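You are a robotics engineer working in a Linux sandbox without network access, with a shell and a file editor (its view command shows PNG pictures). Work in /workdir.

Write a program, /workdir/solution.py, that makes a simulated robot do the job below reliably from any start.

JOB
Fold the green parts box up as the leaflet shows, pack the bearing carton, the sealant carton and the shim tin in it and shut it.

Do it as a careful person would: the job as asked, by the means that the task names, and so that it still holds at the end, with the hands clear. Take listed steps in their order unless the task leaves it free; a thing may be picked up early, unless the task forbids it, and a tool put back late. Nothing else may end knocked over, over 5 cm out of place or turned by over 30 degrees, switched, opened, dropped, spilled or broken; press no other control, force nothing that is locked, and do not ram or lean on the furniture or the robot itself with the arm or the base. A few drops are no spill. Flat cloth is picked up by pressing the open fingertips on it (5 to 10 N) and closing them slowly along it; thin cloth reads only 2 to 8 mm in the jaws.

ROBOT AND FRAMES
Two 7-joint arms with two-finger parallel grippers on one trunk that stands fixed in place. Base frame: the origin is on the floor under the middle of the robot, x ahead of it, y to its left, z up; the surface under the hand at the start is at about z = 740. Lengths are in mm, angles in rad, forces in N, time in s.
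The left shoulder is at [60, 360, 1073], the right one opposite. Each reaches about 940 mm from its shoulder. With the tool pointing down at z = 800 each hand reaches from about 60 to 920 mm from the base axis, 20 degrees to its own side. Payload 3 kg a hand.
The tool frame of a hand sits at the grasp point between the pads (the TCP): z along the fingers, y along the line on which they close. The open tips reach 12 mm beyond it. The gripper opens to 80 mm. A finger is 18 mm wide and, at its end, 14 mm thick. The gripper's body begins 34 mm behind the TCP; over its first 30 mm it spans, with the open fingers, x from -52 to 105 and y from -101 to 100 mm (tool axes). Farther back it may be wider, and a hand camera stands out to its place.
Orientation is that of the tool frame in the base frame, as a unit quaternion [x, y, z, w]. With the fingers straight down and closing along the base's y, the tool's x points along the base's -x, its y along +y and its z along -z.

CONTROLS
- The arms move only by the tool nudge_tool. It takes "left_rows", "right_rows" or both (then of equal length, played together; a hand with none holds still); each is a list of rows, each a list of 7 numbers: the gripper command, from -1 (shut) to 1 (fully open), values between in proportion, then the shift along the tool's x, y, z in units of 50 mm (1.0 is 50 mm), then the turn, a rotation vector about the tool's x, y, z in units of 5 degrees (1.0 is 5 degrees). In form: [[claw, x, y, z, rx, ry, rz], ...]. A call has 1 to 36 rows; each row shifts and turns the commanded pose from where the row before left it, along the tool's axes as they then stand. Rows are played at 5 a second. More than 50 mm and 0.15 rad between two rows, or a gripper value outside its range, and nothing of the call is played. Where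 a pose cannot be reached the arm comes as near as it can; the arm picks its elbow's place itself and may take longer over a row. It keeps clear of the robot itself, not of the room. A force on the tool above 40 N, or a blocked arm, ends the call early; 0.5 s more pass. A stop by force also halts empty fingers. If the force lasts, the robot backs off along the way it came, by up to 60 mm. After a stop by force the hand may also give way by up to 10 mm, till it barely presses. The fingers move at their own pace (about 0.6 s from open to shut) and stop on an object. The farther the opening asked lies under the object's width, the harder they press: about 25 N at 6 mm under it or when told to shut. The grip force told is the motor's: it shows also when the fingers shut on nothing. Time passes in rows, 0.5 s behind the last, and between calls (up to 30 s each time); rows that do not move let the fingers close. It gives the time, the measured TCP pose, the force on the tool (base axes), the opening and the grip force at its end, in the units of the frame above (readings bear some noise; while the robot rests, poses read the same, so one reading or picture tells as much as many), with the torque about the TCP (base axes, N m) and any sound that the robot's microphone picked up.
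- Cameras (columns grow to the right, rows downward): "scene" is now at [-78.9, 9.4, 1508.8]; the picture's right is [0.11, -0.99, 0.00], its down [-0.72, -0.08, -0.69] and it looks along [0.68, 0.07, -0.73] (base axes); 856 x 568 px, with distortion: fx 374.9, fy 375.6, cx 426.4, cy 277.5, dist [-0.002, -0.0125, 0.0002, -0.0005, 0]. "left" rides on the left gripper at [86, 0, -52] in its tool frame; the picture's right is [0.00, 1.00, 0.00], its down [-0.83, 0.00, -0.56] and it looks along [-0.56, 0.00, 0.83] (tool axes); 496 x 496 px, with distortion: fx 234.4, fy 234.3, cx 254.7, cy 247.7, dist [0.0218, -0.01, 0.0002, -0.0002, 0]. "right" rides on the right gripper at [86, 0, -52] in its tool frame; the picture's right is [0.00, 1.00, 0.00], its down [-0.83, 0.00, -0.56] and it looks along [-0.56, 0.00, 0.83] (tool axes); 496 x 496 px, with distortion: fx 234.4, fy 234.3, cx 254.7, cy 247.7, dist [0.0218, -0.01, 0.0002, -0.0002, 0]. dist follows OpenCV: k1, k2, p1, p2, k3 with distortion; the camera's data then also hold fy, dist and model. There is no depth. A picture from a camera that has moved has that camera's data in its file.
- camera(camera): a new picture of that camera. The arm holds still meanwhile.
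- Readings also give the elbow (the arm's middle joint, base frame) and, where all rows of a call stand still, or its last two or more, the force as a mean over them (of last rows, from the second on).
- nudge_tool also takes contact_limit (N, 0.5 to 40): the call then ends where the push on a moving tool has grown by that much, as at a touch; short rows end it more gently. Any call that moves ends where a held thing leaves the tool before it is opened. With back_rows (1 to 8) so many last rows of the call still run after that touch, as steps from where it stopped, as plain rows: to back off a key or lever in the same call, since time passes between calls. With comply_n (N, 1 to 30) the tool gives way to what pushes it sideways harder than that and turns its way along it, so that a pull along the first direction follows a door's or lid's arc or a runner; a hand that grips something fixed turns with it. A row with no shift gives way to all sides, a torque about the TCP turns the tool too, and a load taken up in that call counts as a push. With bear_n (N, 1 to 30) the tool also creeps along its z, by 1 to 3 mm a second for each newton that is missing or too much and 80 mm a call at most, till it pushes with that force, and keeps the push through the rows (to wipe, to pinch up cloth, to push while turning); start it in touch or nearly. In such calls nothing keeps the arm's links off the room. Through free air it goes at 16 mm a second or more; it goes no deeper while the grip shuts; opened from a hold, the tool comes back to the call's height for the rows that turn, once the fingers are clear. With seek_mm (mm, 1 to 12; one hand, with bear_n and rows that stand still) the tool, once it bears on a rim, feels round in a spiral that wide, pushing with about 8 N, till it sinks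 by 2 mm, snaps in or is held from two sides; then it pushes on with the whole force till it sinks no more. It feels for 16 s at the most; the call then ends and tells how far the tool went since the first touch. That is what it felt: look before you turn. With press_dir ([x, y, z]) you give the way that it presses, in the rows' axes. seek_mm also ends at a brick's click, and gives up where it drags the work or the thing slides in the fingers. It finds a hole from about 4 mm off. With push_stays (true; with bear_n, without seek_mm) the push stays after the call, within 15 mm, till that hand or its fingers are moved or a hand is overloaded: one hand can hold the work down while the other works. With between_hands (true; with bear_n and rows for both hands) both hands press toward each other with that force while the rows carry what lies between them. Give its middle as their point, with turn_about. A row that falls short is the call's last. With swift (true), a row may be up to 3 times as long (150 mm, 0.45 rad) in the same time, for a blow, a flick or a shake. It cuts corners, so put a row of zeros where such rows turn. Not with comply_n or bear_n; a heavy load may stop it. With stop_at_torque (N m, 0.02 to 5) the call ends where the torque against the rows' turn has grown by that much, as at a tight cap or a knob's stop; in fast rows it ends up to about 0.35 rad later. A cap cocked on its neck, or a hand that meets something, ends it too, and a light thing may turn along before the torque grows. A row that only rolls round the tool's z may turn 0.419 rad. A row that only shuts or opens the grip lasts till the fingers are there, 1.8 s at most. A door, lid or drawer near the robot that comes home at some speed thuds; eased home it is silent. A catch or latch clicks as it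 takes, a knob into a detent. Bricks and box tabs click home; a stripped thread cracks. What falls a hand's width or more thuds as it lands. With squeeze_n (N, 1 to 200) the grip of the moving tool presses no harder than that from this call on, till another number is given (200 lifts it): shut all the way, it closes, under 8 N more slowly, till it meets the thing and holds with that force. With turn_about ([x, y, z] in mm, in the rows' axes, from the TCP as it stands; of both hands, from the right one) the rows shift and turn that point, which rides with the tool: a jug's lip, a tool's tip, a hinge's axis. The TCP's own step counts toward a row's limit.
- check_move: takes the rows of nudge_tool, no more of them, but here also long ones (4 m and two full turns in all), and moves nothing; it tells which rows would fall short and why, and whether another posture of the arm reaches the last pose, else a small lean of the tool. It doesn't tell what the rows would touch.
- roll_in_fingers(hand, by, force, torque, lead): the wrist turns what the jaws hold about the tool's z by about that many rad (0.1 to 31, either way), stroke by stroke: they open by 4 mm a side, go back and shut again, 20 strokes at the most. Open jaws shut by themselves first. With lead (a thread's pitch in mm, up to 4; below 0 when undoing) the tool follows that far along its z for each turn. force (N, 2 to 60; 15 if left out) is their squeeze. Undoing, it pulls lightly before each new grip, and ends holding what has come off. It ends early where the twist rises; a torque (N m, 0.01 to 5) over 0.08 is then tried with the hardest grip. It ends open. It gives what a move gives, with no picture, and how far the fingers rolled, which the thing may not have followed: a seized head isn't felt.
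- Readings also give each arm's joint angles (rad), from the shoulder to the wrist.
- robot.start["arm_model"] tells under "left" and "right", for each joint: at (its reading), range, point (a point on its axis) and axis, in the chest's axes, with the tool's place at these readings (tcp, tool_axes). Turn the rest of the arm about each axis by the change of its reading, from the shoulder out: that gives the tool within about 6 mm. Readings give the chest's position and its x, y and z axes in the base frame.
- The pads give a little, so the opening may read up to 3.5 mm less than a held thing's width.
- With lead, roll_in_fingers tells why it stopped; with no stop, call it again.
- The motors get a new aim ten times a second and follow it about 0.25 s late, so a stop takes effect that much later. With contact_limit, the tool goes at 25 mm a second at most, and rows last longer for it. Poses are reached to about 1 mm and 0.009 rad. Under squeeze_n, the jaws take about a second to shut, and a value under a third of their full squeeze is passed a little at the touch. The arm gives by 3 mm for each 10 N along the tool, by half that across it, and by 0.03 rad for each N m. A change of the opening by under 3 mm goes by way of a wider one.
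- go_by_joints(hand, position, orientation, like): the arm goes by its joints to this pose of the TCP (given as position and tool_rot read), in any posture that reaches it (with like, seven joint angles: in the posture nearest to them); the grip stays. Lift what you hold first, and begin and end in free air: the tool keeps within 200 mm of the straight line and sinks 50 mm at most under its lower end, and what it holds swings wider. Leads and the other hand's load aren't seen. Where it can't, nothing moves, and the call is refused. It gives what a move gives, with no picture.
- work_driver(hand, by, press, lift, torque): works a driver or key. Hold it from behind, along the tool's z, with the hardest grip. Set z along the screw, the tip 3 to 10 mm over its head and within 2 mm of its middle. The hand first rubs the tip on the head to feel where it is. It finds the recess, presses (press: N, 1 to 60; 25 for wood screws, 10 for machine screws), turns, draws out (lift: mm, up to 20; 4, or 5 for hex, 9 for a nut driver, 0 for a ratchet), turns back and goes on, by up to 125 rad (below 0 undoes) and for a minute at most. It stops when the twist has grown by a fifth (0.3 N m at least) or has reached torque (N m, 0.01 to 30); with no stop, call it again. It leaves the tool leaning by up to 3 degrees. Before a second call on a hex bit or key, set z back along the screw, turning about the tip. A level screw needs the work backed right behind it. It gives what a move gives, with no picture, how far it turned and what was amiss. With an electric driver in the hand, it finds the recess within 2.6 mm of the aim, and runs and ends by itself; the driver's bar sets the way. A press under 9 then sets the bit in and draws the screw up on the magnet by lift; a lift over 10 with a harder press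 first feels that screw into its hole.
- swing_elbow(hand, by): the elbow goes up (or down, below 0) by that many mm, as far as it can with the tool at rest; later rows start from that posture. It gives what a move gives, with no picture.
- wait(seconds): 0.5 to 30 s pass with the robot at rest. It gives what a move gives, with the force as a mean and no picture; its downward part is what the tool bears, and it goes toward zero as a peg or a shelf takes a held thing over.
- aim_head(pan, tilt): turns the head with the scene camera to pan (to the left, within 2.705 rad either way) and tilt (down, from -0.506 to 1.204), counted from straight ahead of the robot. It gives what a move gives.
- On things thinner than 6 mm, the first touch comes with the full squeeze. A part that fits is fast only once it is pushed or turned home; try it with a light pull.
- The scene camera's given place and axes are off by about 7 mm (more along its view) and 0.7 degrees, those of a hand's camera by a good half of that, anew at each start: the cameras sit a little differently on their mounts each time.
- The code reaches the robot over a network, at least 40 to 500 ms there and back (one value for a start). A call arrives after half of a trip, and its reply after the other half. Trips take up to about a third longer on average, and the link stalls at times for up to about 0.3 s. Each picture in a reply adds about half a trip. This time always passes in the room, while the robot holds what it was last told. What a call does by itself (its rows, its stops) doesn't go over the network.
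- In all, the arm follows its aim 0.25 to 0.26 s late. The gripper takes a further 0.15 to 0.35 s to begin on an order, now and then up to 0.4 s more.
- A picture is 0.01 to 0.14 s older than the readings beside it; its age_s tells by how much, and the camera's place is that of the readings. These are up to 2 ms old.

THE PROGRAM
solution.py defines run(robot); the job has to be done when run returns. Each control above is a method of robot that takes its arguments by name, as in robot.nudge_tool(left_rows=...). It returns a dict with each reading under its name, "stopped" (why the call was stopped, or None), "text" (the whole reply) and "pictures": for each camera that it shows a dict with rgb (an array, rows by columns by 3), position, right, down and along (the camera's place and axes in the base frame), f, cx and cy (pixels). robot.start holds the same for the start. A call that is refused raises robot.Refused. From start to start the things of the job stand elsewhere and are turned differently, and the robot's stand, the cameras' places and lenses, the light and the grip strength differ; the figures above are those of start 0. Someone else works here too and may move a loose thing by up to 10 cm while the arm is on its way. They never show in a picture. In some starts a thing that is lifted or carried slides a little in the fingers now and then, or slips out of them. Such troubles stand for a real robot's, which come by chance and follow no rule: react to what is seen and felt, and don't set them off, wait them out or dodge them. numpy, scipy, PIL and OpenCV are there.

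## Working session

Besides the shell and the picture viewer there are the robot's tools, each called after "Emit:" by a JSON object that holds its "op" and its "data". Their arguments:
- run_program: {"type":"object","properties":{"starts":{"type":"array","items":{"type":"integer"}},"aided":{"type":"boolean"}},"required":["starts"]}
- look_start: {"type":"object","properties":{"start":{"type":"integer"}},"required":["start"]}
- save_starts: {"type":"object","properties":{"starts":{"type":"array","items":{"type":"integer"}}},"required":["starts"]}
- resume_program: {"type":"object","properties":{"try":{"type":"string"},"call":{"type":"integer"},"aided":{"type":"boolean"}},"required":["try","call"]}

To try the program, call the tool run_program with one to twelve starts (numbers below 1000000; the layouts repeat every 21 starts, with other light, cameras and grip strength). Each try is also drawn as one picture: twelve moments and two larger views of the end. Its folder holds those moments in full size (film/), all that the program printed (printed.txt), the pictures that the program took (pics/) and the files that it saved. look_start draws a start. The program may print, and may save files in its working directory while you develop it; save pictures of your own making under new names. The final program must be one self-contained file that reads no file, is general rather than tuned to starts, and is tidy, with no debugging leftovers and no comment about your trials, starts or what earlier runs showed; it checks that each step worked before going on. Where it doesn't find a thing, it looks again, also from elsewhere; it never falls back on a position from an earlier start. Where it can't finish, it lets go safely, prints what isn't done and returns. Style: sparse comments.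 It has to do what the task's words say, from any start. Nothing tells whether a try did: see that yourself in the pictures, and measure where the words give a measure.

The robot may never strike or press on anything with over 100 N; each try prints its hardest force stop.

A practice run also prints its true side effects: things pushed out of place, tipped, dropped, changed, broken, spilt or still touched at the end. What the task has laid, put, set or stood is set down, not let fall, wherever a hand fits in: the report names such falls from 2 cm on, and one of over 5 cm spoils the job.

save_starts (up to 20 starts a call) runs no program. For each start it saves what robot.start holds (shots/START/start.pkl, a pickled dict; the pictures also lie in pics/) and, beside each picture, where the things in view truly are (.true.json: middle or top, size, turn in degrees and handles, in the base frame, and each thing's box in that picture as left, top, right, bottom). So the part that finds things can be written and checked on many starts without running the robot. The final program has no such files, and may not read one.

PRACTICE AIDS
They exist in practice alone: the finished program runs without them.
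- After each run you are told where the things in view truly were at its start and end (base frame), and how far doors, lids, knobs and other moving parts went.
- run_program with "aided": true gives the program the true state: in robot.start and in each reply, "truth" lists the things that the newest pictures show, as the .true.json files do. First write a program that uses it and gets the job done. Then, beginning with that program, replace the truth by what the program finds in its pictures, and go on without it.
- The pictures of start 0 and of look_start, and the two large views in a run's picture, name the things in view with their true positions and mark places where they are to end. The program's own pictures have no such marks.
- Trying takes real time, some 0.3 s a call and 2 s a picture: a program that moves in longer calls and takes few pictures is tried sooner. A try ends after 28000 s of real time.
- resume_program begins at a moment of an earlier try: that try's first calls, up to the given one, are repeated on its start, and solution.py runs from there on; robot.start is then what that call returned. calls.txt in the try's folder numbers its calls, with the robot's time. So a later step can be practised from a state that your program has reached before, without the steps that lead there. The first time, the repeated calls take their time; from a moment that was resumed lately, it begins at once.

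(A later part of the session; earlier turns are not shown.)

```bash
cd /workdir && cat src/d_pack.py src/m_main.py src/z_dbg.py
```

```text
class Block(Frame):
    """An upright block on the table: a thing to pack, or something to keep clear of."""

    def __init__(self, x, y, yaw, size, floor=0):
        super().__init__(x, y, yaw)
        self.size, self.floor = vec(*size), floor

    def gap(self, points):
        out = np.abs(self.local(points) - [0, 0, self.floor + self.size[2] / 2]) - self.size / 2
        return (np.linalg.norm(np.maximum(out, 0), axis=1) + np.minimum(out[:, :2].max(axis=1), 0) * (out[:, 2] < 0)).min()

    def rim(self):
        t = np.linspace(-0.5, 0.5, 9)
        return self.origin + self.R.apply(np.array([(a, b, 0.3) for a in t for b in t if max(abs(a), abs(b)) == 0.5]) * self.size)


class Disc(Block):
    def gap(self, points):
        p = self.local(points)
        out = np.stack([np.hypot(p[:, 0], p[:, 1]) - self.size[0] / 2, p[:, 2] - self.floor - self.size[2]], axis=1)
        return (np.linalg.norm(np.maximum(out, 0), axis=1) + np.minimum(out.max(axis=1), 0)).min()

    def rim(self):
        return self.origin + np.array([(cosd(a), sind(a), 0.6) for a in range(0, 360, 15)]) * self.size / 2


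def thing_at(name, x, y, yaw, floor=0):
    return (Disc if name == 'shim tin' else Block)(x, y, yaw, THINGS[name][0], floor)


@cache
def hand_hull(width):
    fingers = [(x, s * (width / 2 + y), z) for x in (-9, 9) for s in (-1, 1) for y, z in ((0, TIP), (14, TIP), (14, -7), (26, -25))]
    body = [(x, y, -34) for x in (-20, 20) for y in np.linspace(-102, 102, 9)]
    mounts = [(x, y, -46) for x in (-55, -35, 50, 72, 105) for y in (-15, 15)]
    wrist = [(r * cosd(a), r * sind(a), z) for r, z in ((50, -100), (60, -150)) for a in range(0, 360, 30)]
    return np.array(fingers + body + mounts + wrist, float)


def in_reach(hand, p, R, spare=4):
    """Whether the arm is long enough for this pose and the wrist has the travel for it."""
    axis = R.apply(UP)
    d = np.append(SHOULDER[hand], 1073) - (p - 207 * axis)
    along = d @ axis
    yaw, lean = yaw_and_lean(hand, R)
    roll = wrap(yaw - np.degrees(np.arctan2(-d[1], -d[0])) - (45 if hand == 'right' else -45))
    cramped = np.linalg.norm(lean) > 23 and np.linalg.norm(p[:2] - SHOULDER[hand]) < 690
    return np.hypot(along, np.linalg.norm(d - along * axis) - 88) < 719 - spare and abs(roll) < 154 and not cramped


class Packer:
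    """Finds and moves the three things."""
    BERTHS = {'sealant carton': (40, 0), 'bearing carton': (-29, 30), 'shim tin': (-29, -36)}
    STANDS = {'sealant carton': (612, -234, 90), 'bearing carton': (696, -246, 0), 'shim tin': (792, -246, 0)}
    TIP_HEIGHT = 8

    def __init__(self, arms, eyes, room):
        self.arms, self.eyes, self.room = arms, eyes, room
        self.things, self.fixed, self.tray, self.held = {}, [], None, None

    def in_tray(self, p):
        return self.tray is not None and np.abs(self.tray.local(p)[:2]).max() < 88

    def sight(self, view, name, least=0.72):
        likeness, x, y, yaw = find_thing(view, name)
        floor = 3 * self.in_tray(vec(x, y, TABLE))
        if floor:
            likeness, x, y, yaw = find_thing(view, name, floor)
        if likeness > least:
            self.things[name] = thing_at(name, x, y, yaw, floor)
        return likeness > least

    def find(self, names, tray_first=False):
        """Look for these things, from one place after another."""
        missing = list(names)
        spots = [(640, -140, 1000), (500, -130, 1000), (750, -140, 1000), (560, -260, 1020)]
        if self.tray:
            spots.insert(0 if tray_first else 1, self.tray.point(15, -60, 230))
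        else:
            spots.insert(3, (700, 20, 1000))
        for spot in spots:
            self.arms.retire('right', vec(*spot))
            view, = self.eyes.views('right')
            missing = [name for name in missing if not self.sight(view, name)]
            if not missing:
                return
        view, = self.eyes.views('scene')
        for name in missing:
            if not self.sight(view, name, 0.5):
                raise Trouble(f'the {name} was not found')

    def clear_of(self, name, hull, gap=4):
        cell = np.clip((hull[:, :2] - BENCH[0, 0, :2]) / 4, 0, vec(*self.room.shape) - 1).astype(int)
        return self.room[cell[:, 0], cell[:, 1]].min() > 16 and all(t.gap(hull) > gap for t in self.others(name))

    def others(self, name):
        return [t for n, t in self.things.items() if n != name] + self.fixed

    def grasp(self, hand, name, thing, upright=False):
        """The best grasp (position, orientation, opening), or None. Far things are taken with the hand leant back."""
        length, width, _ = thing.size
        step = 15 if name == 'shim tin' else 90 if length == width else 180
        slack = 6 if name == 'shim tin' else length / 2 - 14
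        home = inward(hand, thing.origin)[:2]
        options = []
        for yaw, twist in product(thing.yaw + np.arange(0, 360, step), (0, -10, 10, -18, 18) if step == 90 and not upright else (0,)):
            yaw += twist
            x, y = vec(cosd(yaw), sind(yaw)), vec(-sind(yaw), cosd(yaw))
            x, y = x * np.sign(x @ home), y * np.sign(y @ home)
            for lean, side, off in [(0, 0, 0)] if upright else product((0, 10, 20, 28, 35, 40, 45, 48), (0, 5, 9), (0, slack / 2, slack)):
                for spare in (24,) if twist else (24, 12):
                    cost = lean + 4 * (side + abs(twist)) + off / 3 + (24 - spare) * 2 + abs(wrap(yaw - YAW_MID[hand])) / 30
                    options.append((cost, yaw, lean * x + side * y, np.append(off * x, 0), width + spare))
        for _, yaw, lean, off, opening in sorted(options, key=lambda o: o[0]):
            R = attitude(yaw, lean)
            p = thing.origin + off + UP * (thing.floor + (4 + tip_drop(R, opening) if lean.any() else TIP + self.TIP_HEIGHT))
            if in_reach(hand, p, R):
                hull = p + R.apply(hand_hull(opening))
                if hull[:, 2].min() > TABLE + 3.5 and self.clear_of(name, hull, 3):
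                    return p, R, opening

    def holds(self, hand, name):
        return THINGS[name][0][1] - 13 < self.arms.opening(hand) < THINGS[name][0][1] + 4

    def take(self, hand, name, upright=False):
        """Take the thing after a close look at it; the grasp, or None if it has moved or slipped."""
        arms = self.arms
        for attempt in range(2):
            thought = self.things[name]
            grasp = self.grasp(hand, name, thought, upright)
            if not grasp:
                return None
            arms.fly({hand: (grasp[0] + 65 * UP, grasp[1], 80)})
            if not self.sight(self.eyes.views(hand)[0], name, 0.6):
                # Glare may hide the colours, so it is looked at from farther back as well.
                arms.shift(hand, 70 * UP + 60 * inward(hand, grasp[0]), free=True)
                if not self.sight(self.eyes.views(hand)[0], name, 0.6):
                    return None
            if np.linalg.norm(self.things[name].origin - thought.origin) < 15:
                break
        else:
            return None
        grasp = self.grasp(hand, name, self.things[name], upright)
        if not grasp:
            return None
        p, R, opening = grasp
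        arms.fly({hand: (p + (65 if self.in_tray(p) else 24) * UP, R, opening)}, 70)
        if arms.go(hand, p, step=4, contact_limit=6):
            arms.grip(hand, 0)
            if self.holds(hand, name):
                self.held = hand, name
                return grasp
        self.release(hand, opening)

    def release(self, hand, opening):
        self.held = None
        self.arms.grip(hand, opening)
        self.arms.shift(hand, 75 * UP, free=True)

    def bring(self, hand, name, path):
        """Carry the held thing along the path and set it down at its end; False if it was lost on the way."""
        arms, (p, R) = self.arms, path[-1]
        for goal in path[:-1] + [(p + 14 * UP, R)]:
            for _ in range(2):
                if arms.play({hand: [goal]}, step=20, free=True) or not self.holds(hand, name):
                    break
            if not self.holds(hand, name):
                self.release(hand, 70)
                return False
        arms.touch(hand, -17 * UP, 2.5)
        self.release(hand, THINGS[name][0][1] + 9)
        return True

    def astray(self, name, x, y, yaw):
        """How far this is from the thing's own stand beside the work."""
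        x0, y0, yaw0 = self.STANDS[name]
        return np.hypot(x - x0, y - y0) + abs(wrap(yaw - yaw0, 0, 180 if name == 'sealant carton' else 90)) / 2 * (name != 'shim tin')

    def stand(self, hand, name, grasp, zones):
        """Where to put a thing out of the zones, or at least in easy reach: (cost, the thing there, the hand's pose) or None."""
        thing, others = self.things[name], self.others(name)
        span = 180 if name == 'sealant carton' else 90
        spins = {0} if name == 'shim tin' else {wrap(-thing.yaw, 0, span), wrap(90 - thing.yaw, 0, span), 0}
        options = sorted((self.astray(name, x, y, thing.yaw + spin), x, y, spin) for x, y, spin in product(range(612, 850, 12), range(-270, 100, 12), spins))
        for avoided, room in ((zones, 30), (zones, 16), (zones[:1], 25)):
            for cost, x, y, spin in options:
                to = thing_at(name, x, y, thing.yaw + spin)
                rim = to.rim()
                if rim[:, 0].min() < 590 or rim[:, 1].min() < -296 or any(z.gap(rim) < 8 for z in avoided) or any(t.gap(rim) < room for t in others):
                    continue
                p, R = to.point(*thing.local(grasp[0])), turn(UP, spin) * grasp[1]
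                if in_reach(hand, p, R) and self.clear_of(name, p + R.apply(hand_hull(thing.size[1] + 9))) and self.grasp('right', name, to, True):
                    return cost, to, (p, R)

    def awkward(self, names, zones=()):
        """Those of the things that lie in the zones or where the right hand can't take them upright."""
        return [n for n in names if any(z.gap(self.things[n].rim()) < 0 for z in zones) or not self.grasp('right', n, self.things[n], True)]

    def next_move(self, pending, zones, depth):
        """(hand, name) for the first of so many moves after which nothing is pending, or None."""
        names, moves = pending(), []
        for name in names if len(names) == depth else THINGS if len(names) < depth else ():
            thing = self.things[name]
            for hand in () if self.in_tray(thing.origin) else HANDS[::-1]:
                grasp = self.grasp(hand, name, thing)
                stand = grasp and self.stand(hand, name, grasp, zones)
                if stand and (name in names or stand[0] + 15 < self.astray(name, *thing.origin[:2], thing.yaw)):
                    moves.append((stand[0], name, hand, stand[1]))
                    break
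        for _, name, hand, to in sorted(moves):
            thing, self.things[name] = self.things[name], to
            works = not pending() or self.next_move(pending, zones, depth - 1)
            self.things[name] = thing
            if works:
                return hand, name

    def make_way(self, pending, zones):
        arms = self.arms
        move = next(filter(None, (self.next_move(pending, zones, depth) for depth in range(1, 6))), None)
        if not move:
            raise Trouble(f'the {pending()[0]} lies where it cannot be moved')
        hand, name = move
        if hand == 'left':
            arms.retire('right', vec(520, -330, 1000))
        grasp = self.take(hand, name)
        if grasp:
            p, R = (self.stand(hand, name, grasp, zones) or [grasp[:2]])[-1]
            self.bring(hand, name, [q[:2] for q in arms.flight(hand, p + 30 * UP, R, 0, p[2] - TABLE - TIP + 30)] + [(p, R)])
        if hand == 'left':
            arms.retire('left', vec(520, 330, 1000))

    def clear(self, zones):
        """Make room for folding; the first zone is the blank itself."""
        for _ in range(12):
            self.find(THINGS)
            if not self.awkward(THINGS, zones):
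                return
            try:
                self.make_way(lambda: self.awkward(THINGS, zones), zones)
            except Miss:
                self.back_off()
        raise Trouble('no room could be made for folding')

    def back_off(self):
        if self.held:
            hand, name = self.held
            self.arms.touch(hand, (TABLE + TIP + 3 - self.arms.aim[hand][0][2]) * UP, 2.5)
            self.release(hand, THINGS[name][0][1] + 12)

    def packed(self, name):
        return np.abs(self.tray.local(self.things[name].rim())[:, :2]).max() < 87

    def berth(self, name):
        """The hand's pose for setting the thing down in the tray, at its own place or the nearest free one."""
        u0, v0 = self.BERTHS[name]
        inside = [t for n, t in self.things.items() if n != name and self.in_tray(t.origin)]
        for du, dv in sorted(product(range(-100, 101, 4), repeat=2), key=lambda d: np.hypot(*d)):
            p, R = self.tray.point(u0 + du, v0 + dv, 3 + TIP + self.TIP_HEIGHT), self.tray.tool(90)
            to = thing_at(name, *p[:2], self.tray.yaw + 90, 3)
            hull = p + R.apply(hand_hull(to.size[1] + 9))
            if np.abs(self.tray.local(to.rim())[:, :2]).max() < 76 and np.abs(self.tray.local(hull[:16])[:, :2]).max() < 89:
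                if all(t.gap(np.concatenate([to.rim(), hull[:16]])) > 2 for t in inside):
                    return p, R
        raise Trouble(f'there is no room left for the {name}')

    def put_in(self, name):
        p, R = self.berth(name)
        grasp = self.take('right', name, True)
        if grasp:
            low, high = TABLE + TIP + self.TIP_HEIGHT + 28, TABLE + TIP + self.TIP_HEIGHT + 69
            gate = self.tray.point(self.tray.local(p)[0], -112 - THINGS[name][0][0] / 2)
            path = [(np.append(grasp[0][:2], high), grasp[1])]
            if self.tray.local(grasp[0])[1] < -175 and name != 'sealant carton':
                path = [(np.append(grasp[0][:2], low), grasp[1])]
            path += [(np.append(gate[:2], high), R), (np.append(p[:2], high), R), (p, R)]
            self.bring('right', name, path)

    def pack(self, box):
        self.tray = box
        walls = [(0, -93, 186, 10), (0, 93, 186, 4), (-92, 0, 4, 190), (92, 0, 4, 190)]
        self.fixed = [Block(*box.point(u, v)[:2], box.yaw, (du, dv, 58 if v < 0 else 54)) for u, v, du, dv in walls]
        self.arms.retire('left', vec(520, 380, 1020))
        self.find(THINGS)
        for name in THINGS:
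            for _ in range(6):
                if self.packed(name):
                    break
                try:
                    if self.awkward([name]):
                        self.make_way(lambda: self.awkward([name]), [Block(*box.point(0, 130)[:2], box.yaw, (250, 510, 60))])
                    else:
                        self.put_in(name)
                except Miss:
                    self.back_off()
                self.find([name], tray_first=True)
            if not self.packed(name):
                raise Trouble(f'the {name} could not be packed')


def work_zones(box):
    """What the blank and the hands sweep over while it is slid, folded and pulled."""
    zones = []
    for f in (box, between(box, BLANK_PLACE, 0.5)):
        zones += [Block(*f.point(0, 85)[:2], f.yaw, (300, 490, 60)), Block(*f.point(0, -190)[:2], f.yaw, (196, 110, 60))]
    return zones + [Block(635, 180, 0, (370, 680, 60))]


def run(robot):
    arms, eyes = Arms(robot), Eyes(robot)
    folder, packer = Folder(arms, eyes), None
    to_do = ['fold the box', 'pack it', 'shut it']
    try:
        views = folder.find_blank()
        packer = Packer(arms, eyes, room_map(views, folder.box))
        arms.retire('left', vec(560, 380, 1000))
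        packer.clear(work_zones(folder.box))
        folder.look()
        folder.fold()
        to_do.pop(0)
        packer.pack(folder.box)
        to_do.pop(0)
        folder.look()
        folder.shut()
        print('The box is folded, packed and shut.')
    except (Trouble, Miss, robot.Refused) as trouble:
        if packer:
            packer.back_off()
        folder.back_off()
        print(f"Not done: {', '.join(to_do)} ({str(trouble) or 'a move fell short'}).")


np.set_printoptions(precision=1, suppress=True, linewidth=200)
import json, pickle, traceback
DBG = {'truth': {}, 'n': 0}
ABBR = {'front': 'front wall', 'top': 'wall top', 'inner': 'inner wall', 'back': 'back wall', 'lid': 'lid', 'flap': 'lid flap'}
for _s, _n in ((-1, 'left'), (1, 'right')):
    ABBR.update({('side', _s): _n + ' side', ('wing', _s): _n + ' lid wing', ('ear', _s, 1): _n + ' back ear', ('ear', _s, -1): _n + ' front ear'})
ab = lambda n: ''.join(w[0] for w in n.split()).upper()


def _note(self, r, old=Arms.note):
    old(self, r)
    open('log.txt', 'a').write(json.dumps({k: (v if isinstance(v, (str, float, int, type(None))) else list(v)) for k, v in r.items() if k not in ('pictures', 'truth', 'chest axes')}) + '\n')
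    known = ('stops so far', 't:', 'left_', 'right_', 'chest', 'head', 'left joints', 'right joints')
    for l in r['text'].split('\n'):
        if not l.startswith(known) and 'as much as was asked' not in l and 'held thing' not in l: print('  ! t%.0f' % r['t'], l[:150])
Arms.note = _note


def _views(self, *cams):
    out = []
    for c in cams:
        r = self.robot.camera(camera=c)
        DBG['truth'].update({x['name'].replace('green parts box ', ''): x for x in r.get('truth', [])})
        out.append(View(c, r['pictures'][c], self.mounts[c]))
    DBG['views'] = DBG.get('views', [])[-5:] + out
    return out
Eyes.views = _views


def _refine(self, views, *a, old=BoxFinder.refine, **k):
    before = self.state.copy()
    q = old(self, views, *a, **k)
    DBG['q'] = q; DBG['last'] = views
    return q
BoxFinder.refine = _refine


def REPORT(self, tag, before):
    T, f = DBG['truth'], self.fit
    b = T.get('green parts box')
    DBG['n'] += 1
    pickle.dump(dict(tag=tag, before=before, after=f.state.copy(), truth=dict(T), views=[(v.camera, {**v.picture, 'rgb': cv2.imencode('.png', v.picture['rgb'])[1]}, v.mount.copy()) for v in DBG['last']]), open('look%02d.pkl' % DBG['n'], 'wb'))
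    s = ' '.join(f"{ab(ABBR[n])}={f[n]:.0f}" + (f"/{T[ABBR[n]]['now']:.0f}" if ABBR[n] in T else '') for n in Card.NAMES[1:]
                 if n in tag or (n == 'back' and 'lid' in tag) or (ABBR[n] in T and abs(T[ABBR[n]]['now'] - f[n]) > 4))
    print('t%.0f L%d q%.2f' % (self.arms.reply['t'], DBG['n'], DBG['q']), f.state[:3], 'err', f.state[:3] - [*b['centre'][:2], b['yaw']] if b else '', s)


def _look(self, *creases, old=Folder.look):
    DBG['truth'] = {}; before = self.fit.state.copy()
    try:
        old(self, *creases)
    except Trouble:
        print('  LOOK FAILED')
        if not DBG['truth']: raise
    finally:
        REPORT(self, creases, before)
    T = DBG['truth']; b = T.get('green parts box')
    if b and np.abs(self.fit.state[:3] - [*b['centre'][:2], b['yaw']]).max() > 4:
        print('  FIX pose'); self.fit.state[:3] = *b['centre'][:2], b['yaw']
    for n in Card.NAMES[1:]:
        if ABBR[n] in T and abs(T[ABBR[n]]['now'] - self.fit[n]) > (7 if n in creases else 15):
            print('  FIX', n); self.fit[n] = T[ABBR[n]]['now']
Folder.look = _look


def _find_blank(self, old=Folder.find_blank):
    try:
        return old(self)
    finally:
        REPORT(self, (), self.fit.state.copy()); print('  mounts', *[np.round(m, 2).tolist() for m in list(self.eyes.mounts.values())[:2]])
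Folder.find_blank = _find_blank


def _sight(self, view, name, *a, old=Packer.sight):
    ok = old(self, view, name, *a)
    T = DBG['truth'].get(name)
    if not ok: print('  unseen', name, '%.2f' % find_thing(view, name)[0], T and T['centre'])
    elif T:
        t = self.things[name]; e = np.append(t.origin[:2] - T['centre'][:2], wrap(t.yaw - T['yaw'], 0, 90) * (name != 'shim tin'))
        if np.abs(e).max() > 4: print('  off', name, e)
    return ok
Packer.sight = _sight


def _take(self, hand, name, *a, old=Packer.take):
    g = old(self, hand, name, *a)
    print('t%.0f take' % self.arms.reply['t'], name[:4], hand, g and '%s lean %s' % (g[0], yaw_and_lean(hand, g[1])[1]), '%.1f' % self.arms.opening(hand))
    return g
Packer.take = _take


def _bring(self, hand, name, path, old=Packer.bring):
    ok = old(self, hand, name, path); print('  brought', ok, path[-1][0]); return ok
Packer.bring = _bring


def _bear(self, hand, pusher, path, force, old=Folder.bear_along):
    try:
        old(self, hand, pusher, path, force)
    finally:
        pass
Folder.bear_along = _bear


def _miss(self, *a):
    print('  MISS', [(f.name, f.lineno) for f in traceback.extract_stack()[-5:-1]])
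Miss.__init__ = _miss


def _lean(self, hand, force, old=Arms.lean_on):
    old(self, hand, force); print('  lean %.0f z%.1f w%.1f' % (self.force(hand)[2], self.pose(hand)[0][2], self.opening(hand)), self.clicks, end='')
Arms.lean_on = _lean


def SHOW(job, tag='', cams='scene'):
    DBG['truth'] = {}
    job.eyes.views(*cams.split()); T = DBG['truth']
    b = T.get('green parts box', {})
    print(tag, FORCE(job, 'left'), FORCE(job, 'right'), *[int(x) for x in b.get('centre', [])], b.get('yaw'), b.get('tilt') or '', ' '.join(f"{ab(n)}={t['now']:.1f}" for n, t in T.items() if ab(n) in ('BW', 'L', 'LF', 'LLW', 'RLW')))


def FORCE(job, h):
    return job.box.R.inv().apply(job.arms.force(h))


def _pinit(self, *a, old=Packer.__init__):
    old(self, *a); DBG['packer'] = self
Packer.__init__ = _pinit


def _report(self, tag, before, old=REPORT):
    old(self, tag, before)
    P = DBG.get('packer')
    json.dump(dict(t=self.arms.reply['t'], state=self.fit.state.tolist(), mounts={k: v.tolist() for k, v in self.eyes.mounts.items()}, clicks=self.arms.clicks,
                   things={n: [*t.origin[:2], t.yaw, t.floor] for n, t in (P.things if P else {}).items()}), open('state%02d.json' % DBG['n'], 'w'), default=float)
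REPORT = _report


def ANG(job, tag, names, cams='scene', hand='right'):
    DBG['truth'] = {}
    job.eyes.views(*cams.split()); T = DBG['truth']
    print(tag, FORCE(job, hand), 'w%.1f' % job.arms.opening(hand), ' '.join(f"{ab(n)}={t['now']:.0f}" for n, t in T.items() if ab(n) in names.split()))
```

Emit:
{"op": "resume_program", "data": {"try": "041_start18", "call": 209, "aided": true}}

```text
start 18: the program ran to its end; ended at 739 s after 83 calls; force stops 0; side effects: none; picture: runs/055_start18/film.png
truly, at the start (base frame, mm): green parts box middle [662.0, 396.0, 741.0], turned -1.0 degrees; bearing carton middle [882.0, -38.0, 749.0], turned 172.0 degrees; green parts box inside top [662.0, 397.0, 743.0], turned -1.0 degrees; sealant carton middle [604.0, -45.0, 750.0], turned -19.0 degrees; shim tin middle [777.0, 24.0, 749.0], turned -44.0 degrees; green parts box left front ear middle [543.0, 275.0, 741.0], turned to -0.0 degrees (shut 90.0, open 0.0); green parts box left side middle [544.0, 397.0, 741.0], turned to 0.0 degrees (shut 90.0, open 0.0); green parts box front wall middle [661.0, 272.0, 741.0], turned to -0.0 degrees (shut 90.0, open 0.0); green parts box wall top middle [660.0, 243.0, 741.0], turned to -0.0 degrees (shut 90.0, open 0.0); green parts box left back ear middle [546.0, 520.0, 741.0], turned to 0.0 degrees (shut 90.0, open 0.0); green parts box inner wall middle [660.0, 213.0, 741.0], turned to -0.0 degrees (shut 90.0, open 0.0); green parts box back wall middle [664.0, 519.0, 741.0], turned to -0.0 degrees (shut 90.0, open 0.0); green parts box right front ear middle [779.0, 271.0, 741.0], turned to -0.0 degrees (shut 90.0, open 0.0); green parts box right side middle [781.0, 394.0, 741.0], turned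 to 0.0 degrees (shut 90.0, open 0.0)
truly, at the end (base frame, mm): green parts box middle [637.0, 129.0, 742.0], turned 1.0 degrees; bearing carton middle [759.0, -247.0, 749.0], turned -179.0 degrees; green parts box inside top [637.0, 131.0, 743.0], turned 1.0 degrees; sealant carton middle [612.0, -232.0, 750.0], turned -90.0 degrees; shim tin middle [837.0, -249.0, 749.0], turned -44.0 degrees; green parts box wall top middle [638.0, 35.0, 795.0], turned to 89.6 degrees (shut 90.0, open 0.0); green parts box front wall middle [638.0, 32.0, 768.0], turned to 89.5 degrees (shut 90.0, open 0.0); green parts box inner wall middle [638.0, 39.0, 768.0], turned to 89.7 degrees (shut 90.0, open 0.0); green parts box right front ear middle [701.0, 36.0, 768.0], turned to 89.6 degrees (shut 90.0, open 0.0); green parts box left front ear middle [576.0, 34.0, 768.0], turned to 89.6 degrees (shut 90.0, open 0.0); green parts box lid middle [633.0, 370.0, 741.0], turned to 0.1 degrees (shut 90.0, open 0.0); green parts box right side middle [729.0, 130.0, 768.0], turned to 89.2 degrees (shut 90.0, open 0.0); green parts box left side middle [545.0, 127.0, 768.0], turned to 89.2 degrees (shut 90.0, open 0.0); green parts box right lid wing middle [741.0, 375.0, 742.0], turned to 0.1 degrees (shut 90.0, open 0.0); green parts box right back ear middle [698.0, 227.0, 769.0], turned to 82.9 degrees (shut 90.0, open 0.0); green parts box left back ear middle [573.0, 225.0, 769.0], turned to 82.4 degrees (shut 90.0, open 0.0)
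truly, parts that move: green parts box left front ear turns from 90 (shut) to 0 (open) degrees: -0 at the start, -0 to 102.6 on the way, 89.6 at the end; green parts box left side turns from 90 (shut) to 0 (open) degrees: 0 at the start, 0 to 89.2 on the way, 89.2 at the end; green parts box front wall turns from 90 (shut) to 0 (open) degrees: -0 at the start, -0 to 91.7 on the way, 89.5 at the end; green parts box wall top turns from 90 (shut) to 0 (open) degrees: -0 at the start, -0 to 90.2 on the way, 89.6 at the end; green parts box left back ear turns from 90 (shut) to 0 (open) degrees: 0 at the start, 0 to 83 on the way, 82.4 at the end; green parts box inner wall turns from 90 (shut) to 0 (open) degrees: -0 at the start, -0 to 122 on the way, 89.7 at the end; green parts box back wall turns from 90 (shut) to 0 (open) degrees: -0 at the start, -1.6 to 0.1 on the way, -0.1 at the end; green parts box right front ear turns from 90 (shut) to 0 (open) degrees: -0 at the start, -0 to 102 on the way, 89.6 at the end
  lean 15 z767.2 w9.0 0  lean 22 z764.7 w9.0 0  lean 32 z764.5 w9.0 0  lean 32 z764.0 w9.1 0  lean 33 z763.0 w8.9 0  ! t652 heard: click, click
after [-0.7  1.1 -0.9] w9.2 FW=90 IW=98 WT=82
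open [-0.2  0.2 -0.2] w16.4 IW=99 FW=90 WT=80
  lean 18 z762.6 w16.4 2  lean 27 z761.9 w16.4 2  lean 32 z761.8 w16.4 2 z761.8 [ 0.1  0.2 32.3] w16.4 IW=92 FW=90 WT=88
  lean 38 z761.7 w16.4 2 z761.7 [-2.7 -1.6 38. ] w16.4 IW=91 FW=90 WT=89
  lean 38 z761.7 w16.4 2 z761.7 [-2.3 -1.3 37.9] w16.4 IW=91 FW=90 WT=89
  lean 36 z761.7 w16.4 2 z761.7 [ 2.8  0.6 36.4] w16.4 IW=90 FW=90 WT=90
 z761.7 [ 1.9  0.2 36.6] w16.4 IW=90 FW=90 WT=90
t733 L1 q0.92 [637.1 129.7   0.7] err [ 0.1  0.7 -0.3] WT=80/90 IW=100/90
  FIX inner
end [-0.2  0.   0.2] w79.9 WT=90 FW=90 IW=90
```

```bash
cd /workdir; for s in 0 1 2 4 5 6 7 8; do echo "== $s"; grep -n -E "lean |MISS|IW|force" runs/054_start$s/printed.txt | grep -v take | cut -c1-330; done
```

```text
== 0
18:  lean 19 z767.8 w9.0 0  lean 22 z764.9 w9.0 0  lean 29 z764.7 w9.0 0  lean 35 z764.0 w9.2 0  lean 35 z763.5 w9.3 0  lean 34 z763.0 w9.5 0  ! t489 heard: click, click
19:t502 L9 q0.94 [634.3 128.5   2.9] err [ 0.3  0.5 -0.1] IW=100/100
== 1
8:  MISS [('place_blank', 741), ('achieve', 646), ('carry', 731), ('fly', 211)]
15:t407 L9 q0.91 [635.8 128.7   3.4] err [ 0.8 -0.3 -0.6] FW=30/30 WT=17/22 IW=16/10
16:  lean 19 z770.9 w8.6 0  lean 25 z770.7 w8.7 0  ! t463 stopped in row 5 (right hand): the force on the tool passed its limit at 40 N (the readings are from after the stop); the commanded pose is now the me
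17:  lean 2 z765.6 w8.7 0  lean 28 z765.2 w8.9 0  lean 33 z765.0 w8.9 0  lean 36 z764.8 w8.9 0t495 L10 q0.87 [637.2 132.3   3.8] err [ 0.2  0.3 -0.2] WT=30/37 IW=80/72 LFE=90/85 RFE=90/85
19:  lean 17 z771.0 w8.7 0  lean 26 z770.0 w8.8 0  lean 25 z766.1 w8.8 0  lean 30 z764.4 w9.3 0  lean 33 z763.9 w9.3 0  lean 36 z763.2 w9.1 0  ! t562 heard: click, click
20:t573 L11 q0.93 [637.1 133.8   3.7] err [ 0.1 -0.2 -0.3] IW=100/100
== 2
13:  lean 13 z764.8 w9.1 0  lean 25 z764.0 w9.2 0  ! t472 heard: click, click
14:  lean 32 z762.6 w9.7 2t490 L9 q0.88 [635.  130.4   2.8] err [ 0.   0.4 -0.2] IW=100/98
== 4
17:  lean 15 z764.7 w9.0 0  lean 25 z764.2 w9.0 0  ! t470 heard: click, click
18:  lean 31 z762.7 w9.5 2  lean 35 z762.6 w9.4 2t492 L9 q0.93 [635.4 130.5   2.5] err [-0.6 -0.5  0.5] IW=100/97
== 5
16:  lean 15 z764.5 w9.4 0  lean 26 z764.0 w9.5 0  ! t552 heard: click, click
17:  lean 30 z762.7 w9.5 2  lean 35 z762.5 w9.5 2t575 L9 q0.92 [639.7 129.1   2.3] err [ 0.7  0.1 -0.7] IW=100/95
== 6
27:t474 L8 q0.93 [637.5 128.4   2.5] err [ 0.5 -0.6 -0.5] FW=34/34 WT=17/22 IW=15/9
28:  lean 16 z764.9 w9.1 0  lean 24 z764.6 w9.1 0  lean 31 z763.7 w9.5 0  ! t531 heard: click, click
29:t544 L9 q0.95 [637.9 126.    2.4] err [-0.1 -0.  -0.6] IW=100/100
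== 7
16:t442 L8 q0.92 [637.  130.    2.2] err [-0.  -1.   0.2] FW=36/35 IW=12/7
17:  lean 17 z764.8 w9.0 0  lean 25 z764.5 w9.0 0  ! t493 heard: click, click
18:  lean 31 z762.7 w9.6 2  lean 35 z762.5 w9.6 2t513 L9 q0.89 [636.4 128.7   2.1] err [ 0.4 -1.3  0.1] IW=100/98
== 8
15:  lean 16 z764.8 w10.3 0  lean 27 z764.2 w10.6 0  lean 34 z763.7 w10.6 0  lean 32 z763.7 w10.5 0  lean 36 z763.7 w10.5 0  lean 34 z763.7 w10.5 0t496 L9 q0.91 [634.5 131.9   2.7] err [ 0.5 -0.1 -0.3] WT=55/40 IW=54/72 LFE=90/85 RFE=90/85
18:  lean 12 z764.4 w9.3 0  lean 26 z763.4 w9.5 0  ! t549 heard: click, click
19:  lean 32 z762.7 w9.6 2  lean 34 z762.6 w9.6 2t569 L10 q0.95 [634.3 131.7   2.9] err [ 0.3 -0.3 -0.1] IW=100/96
```

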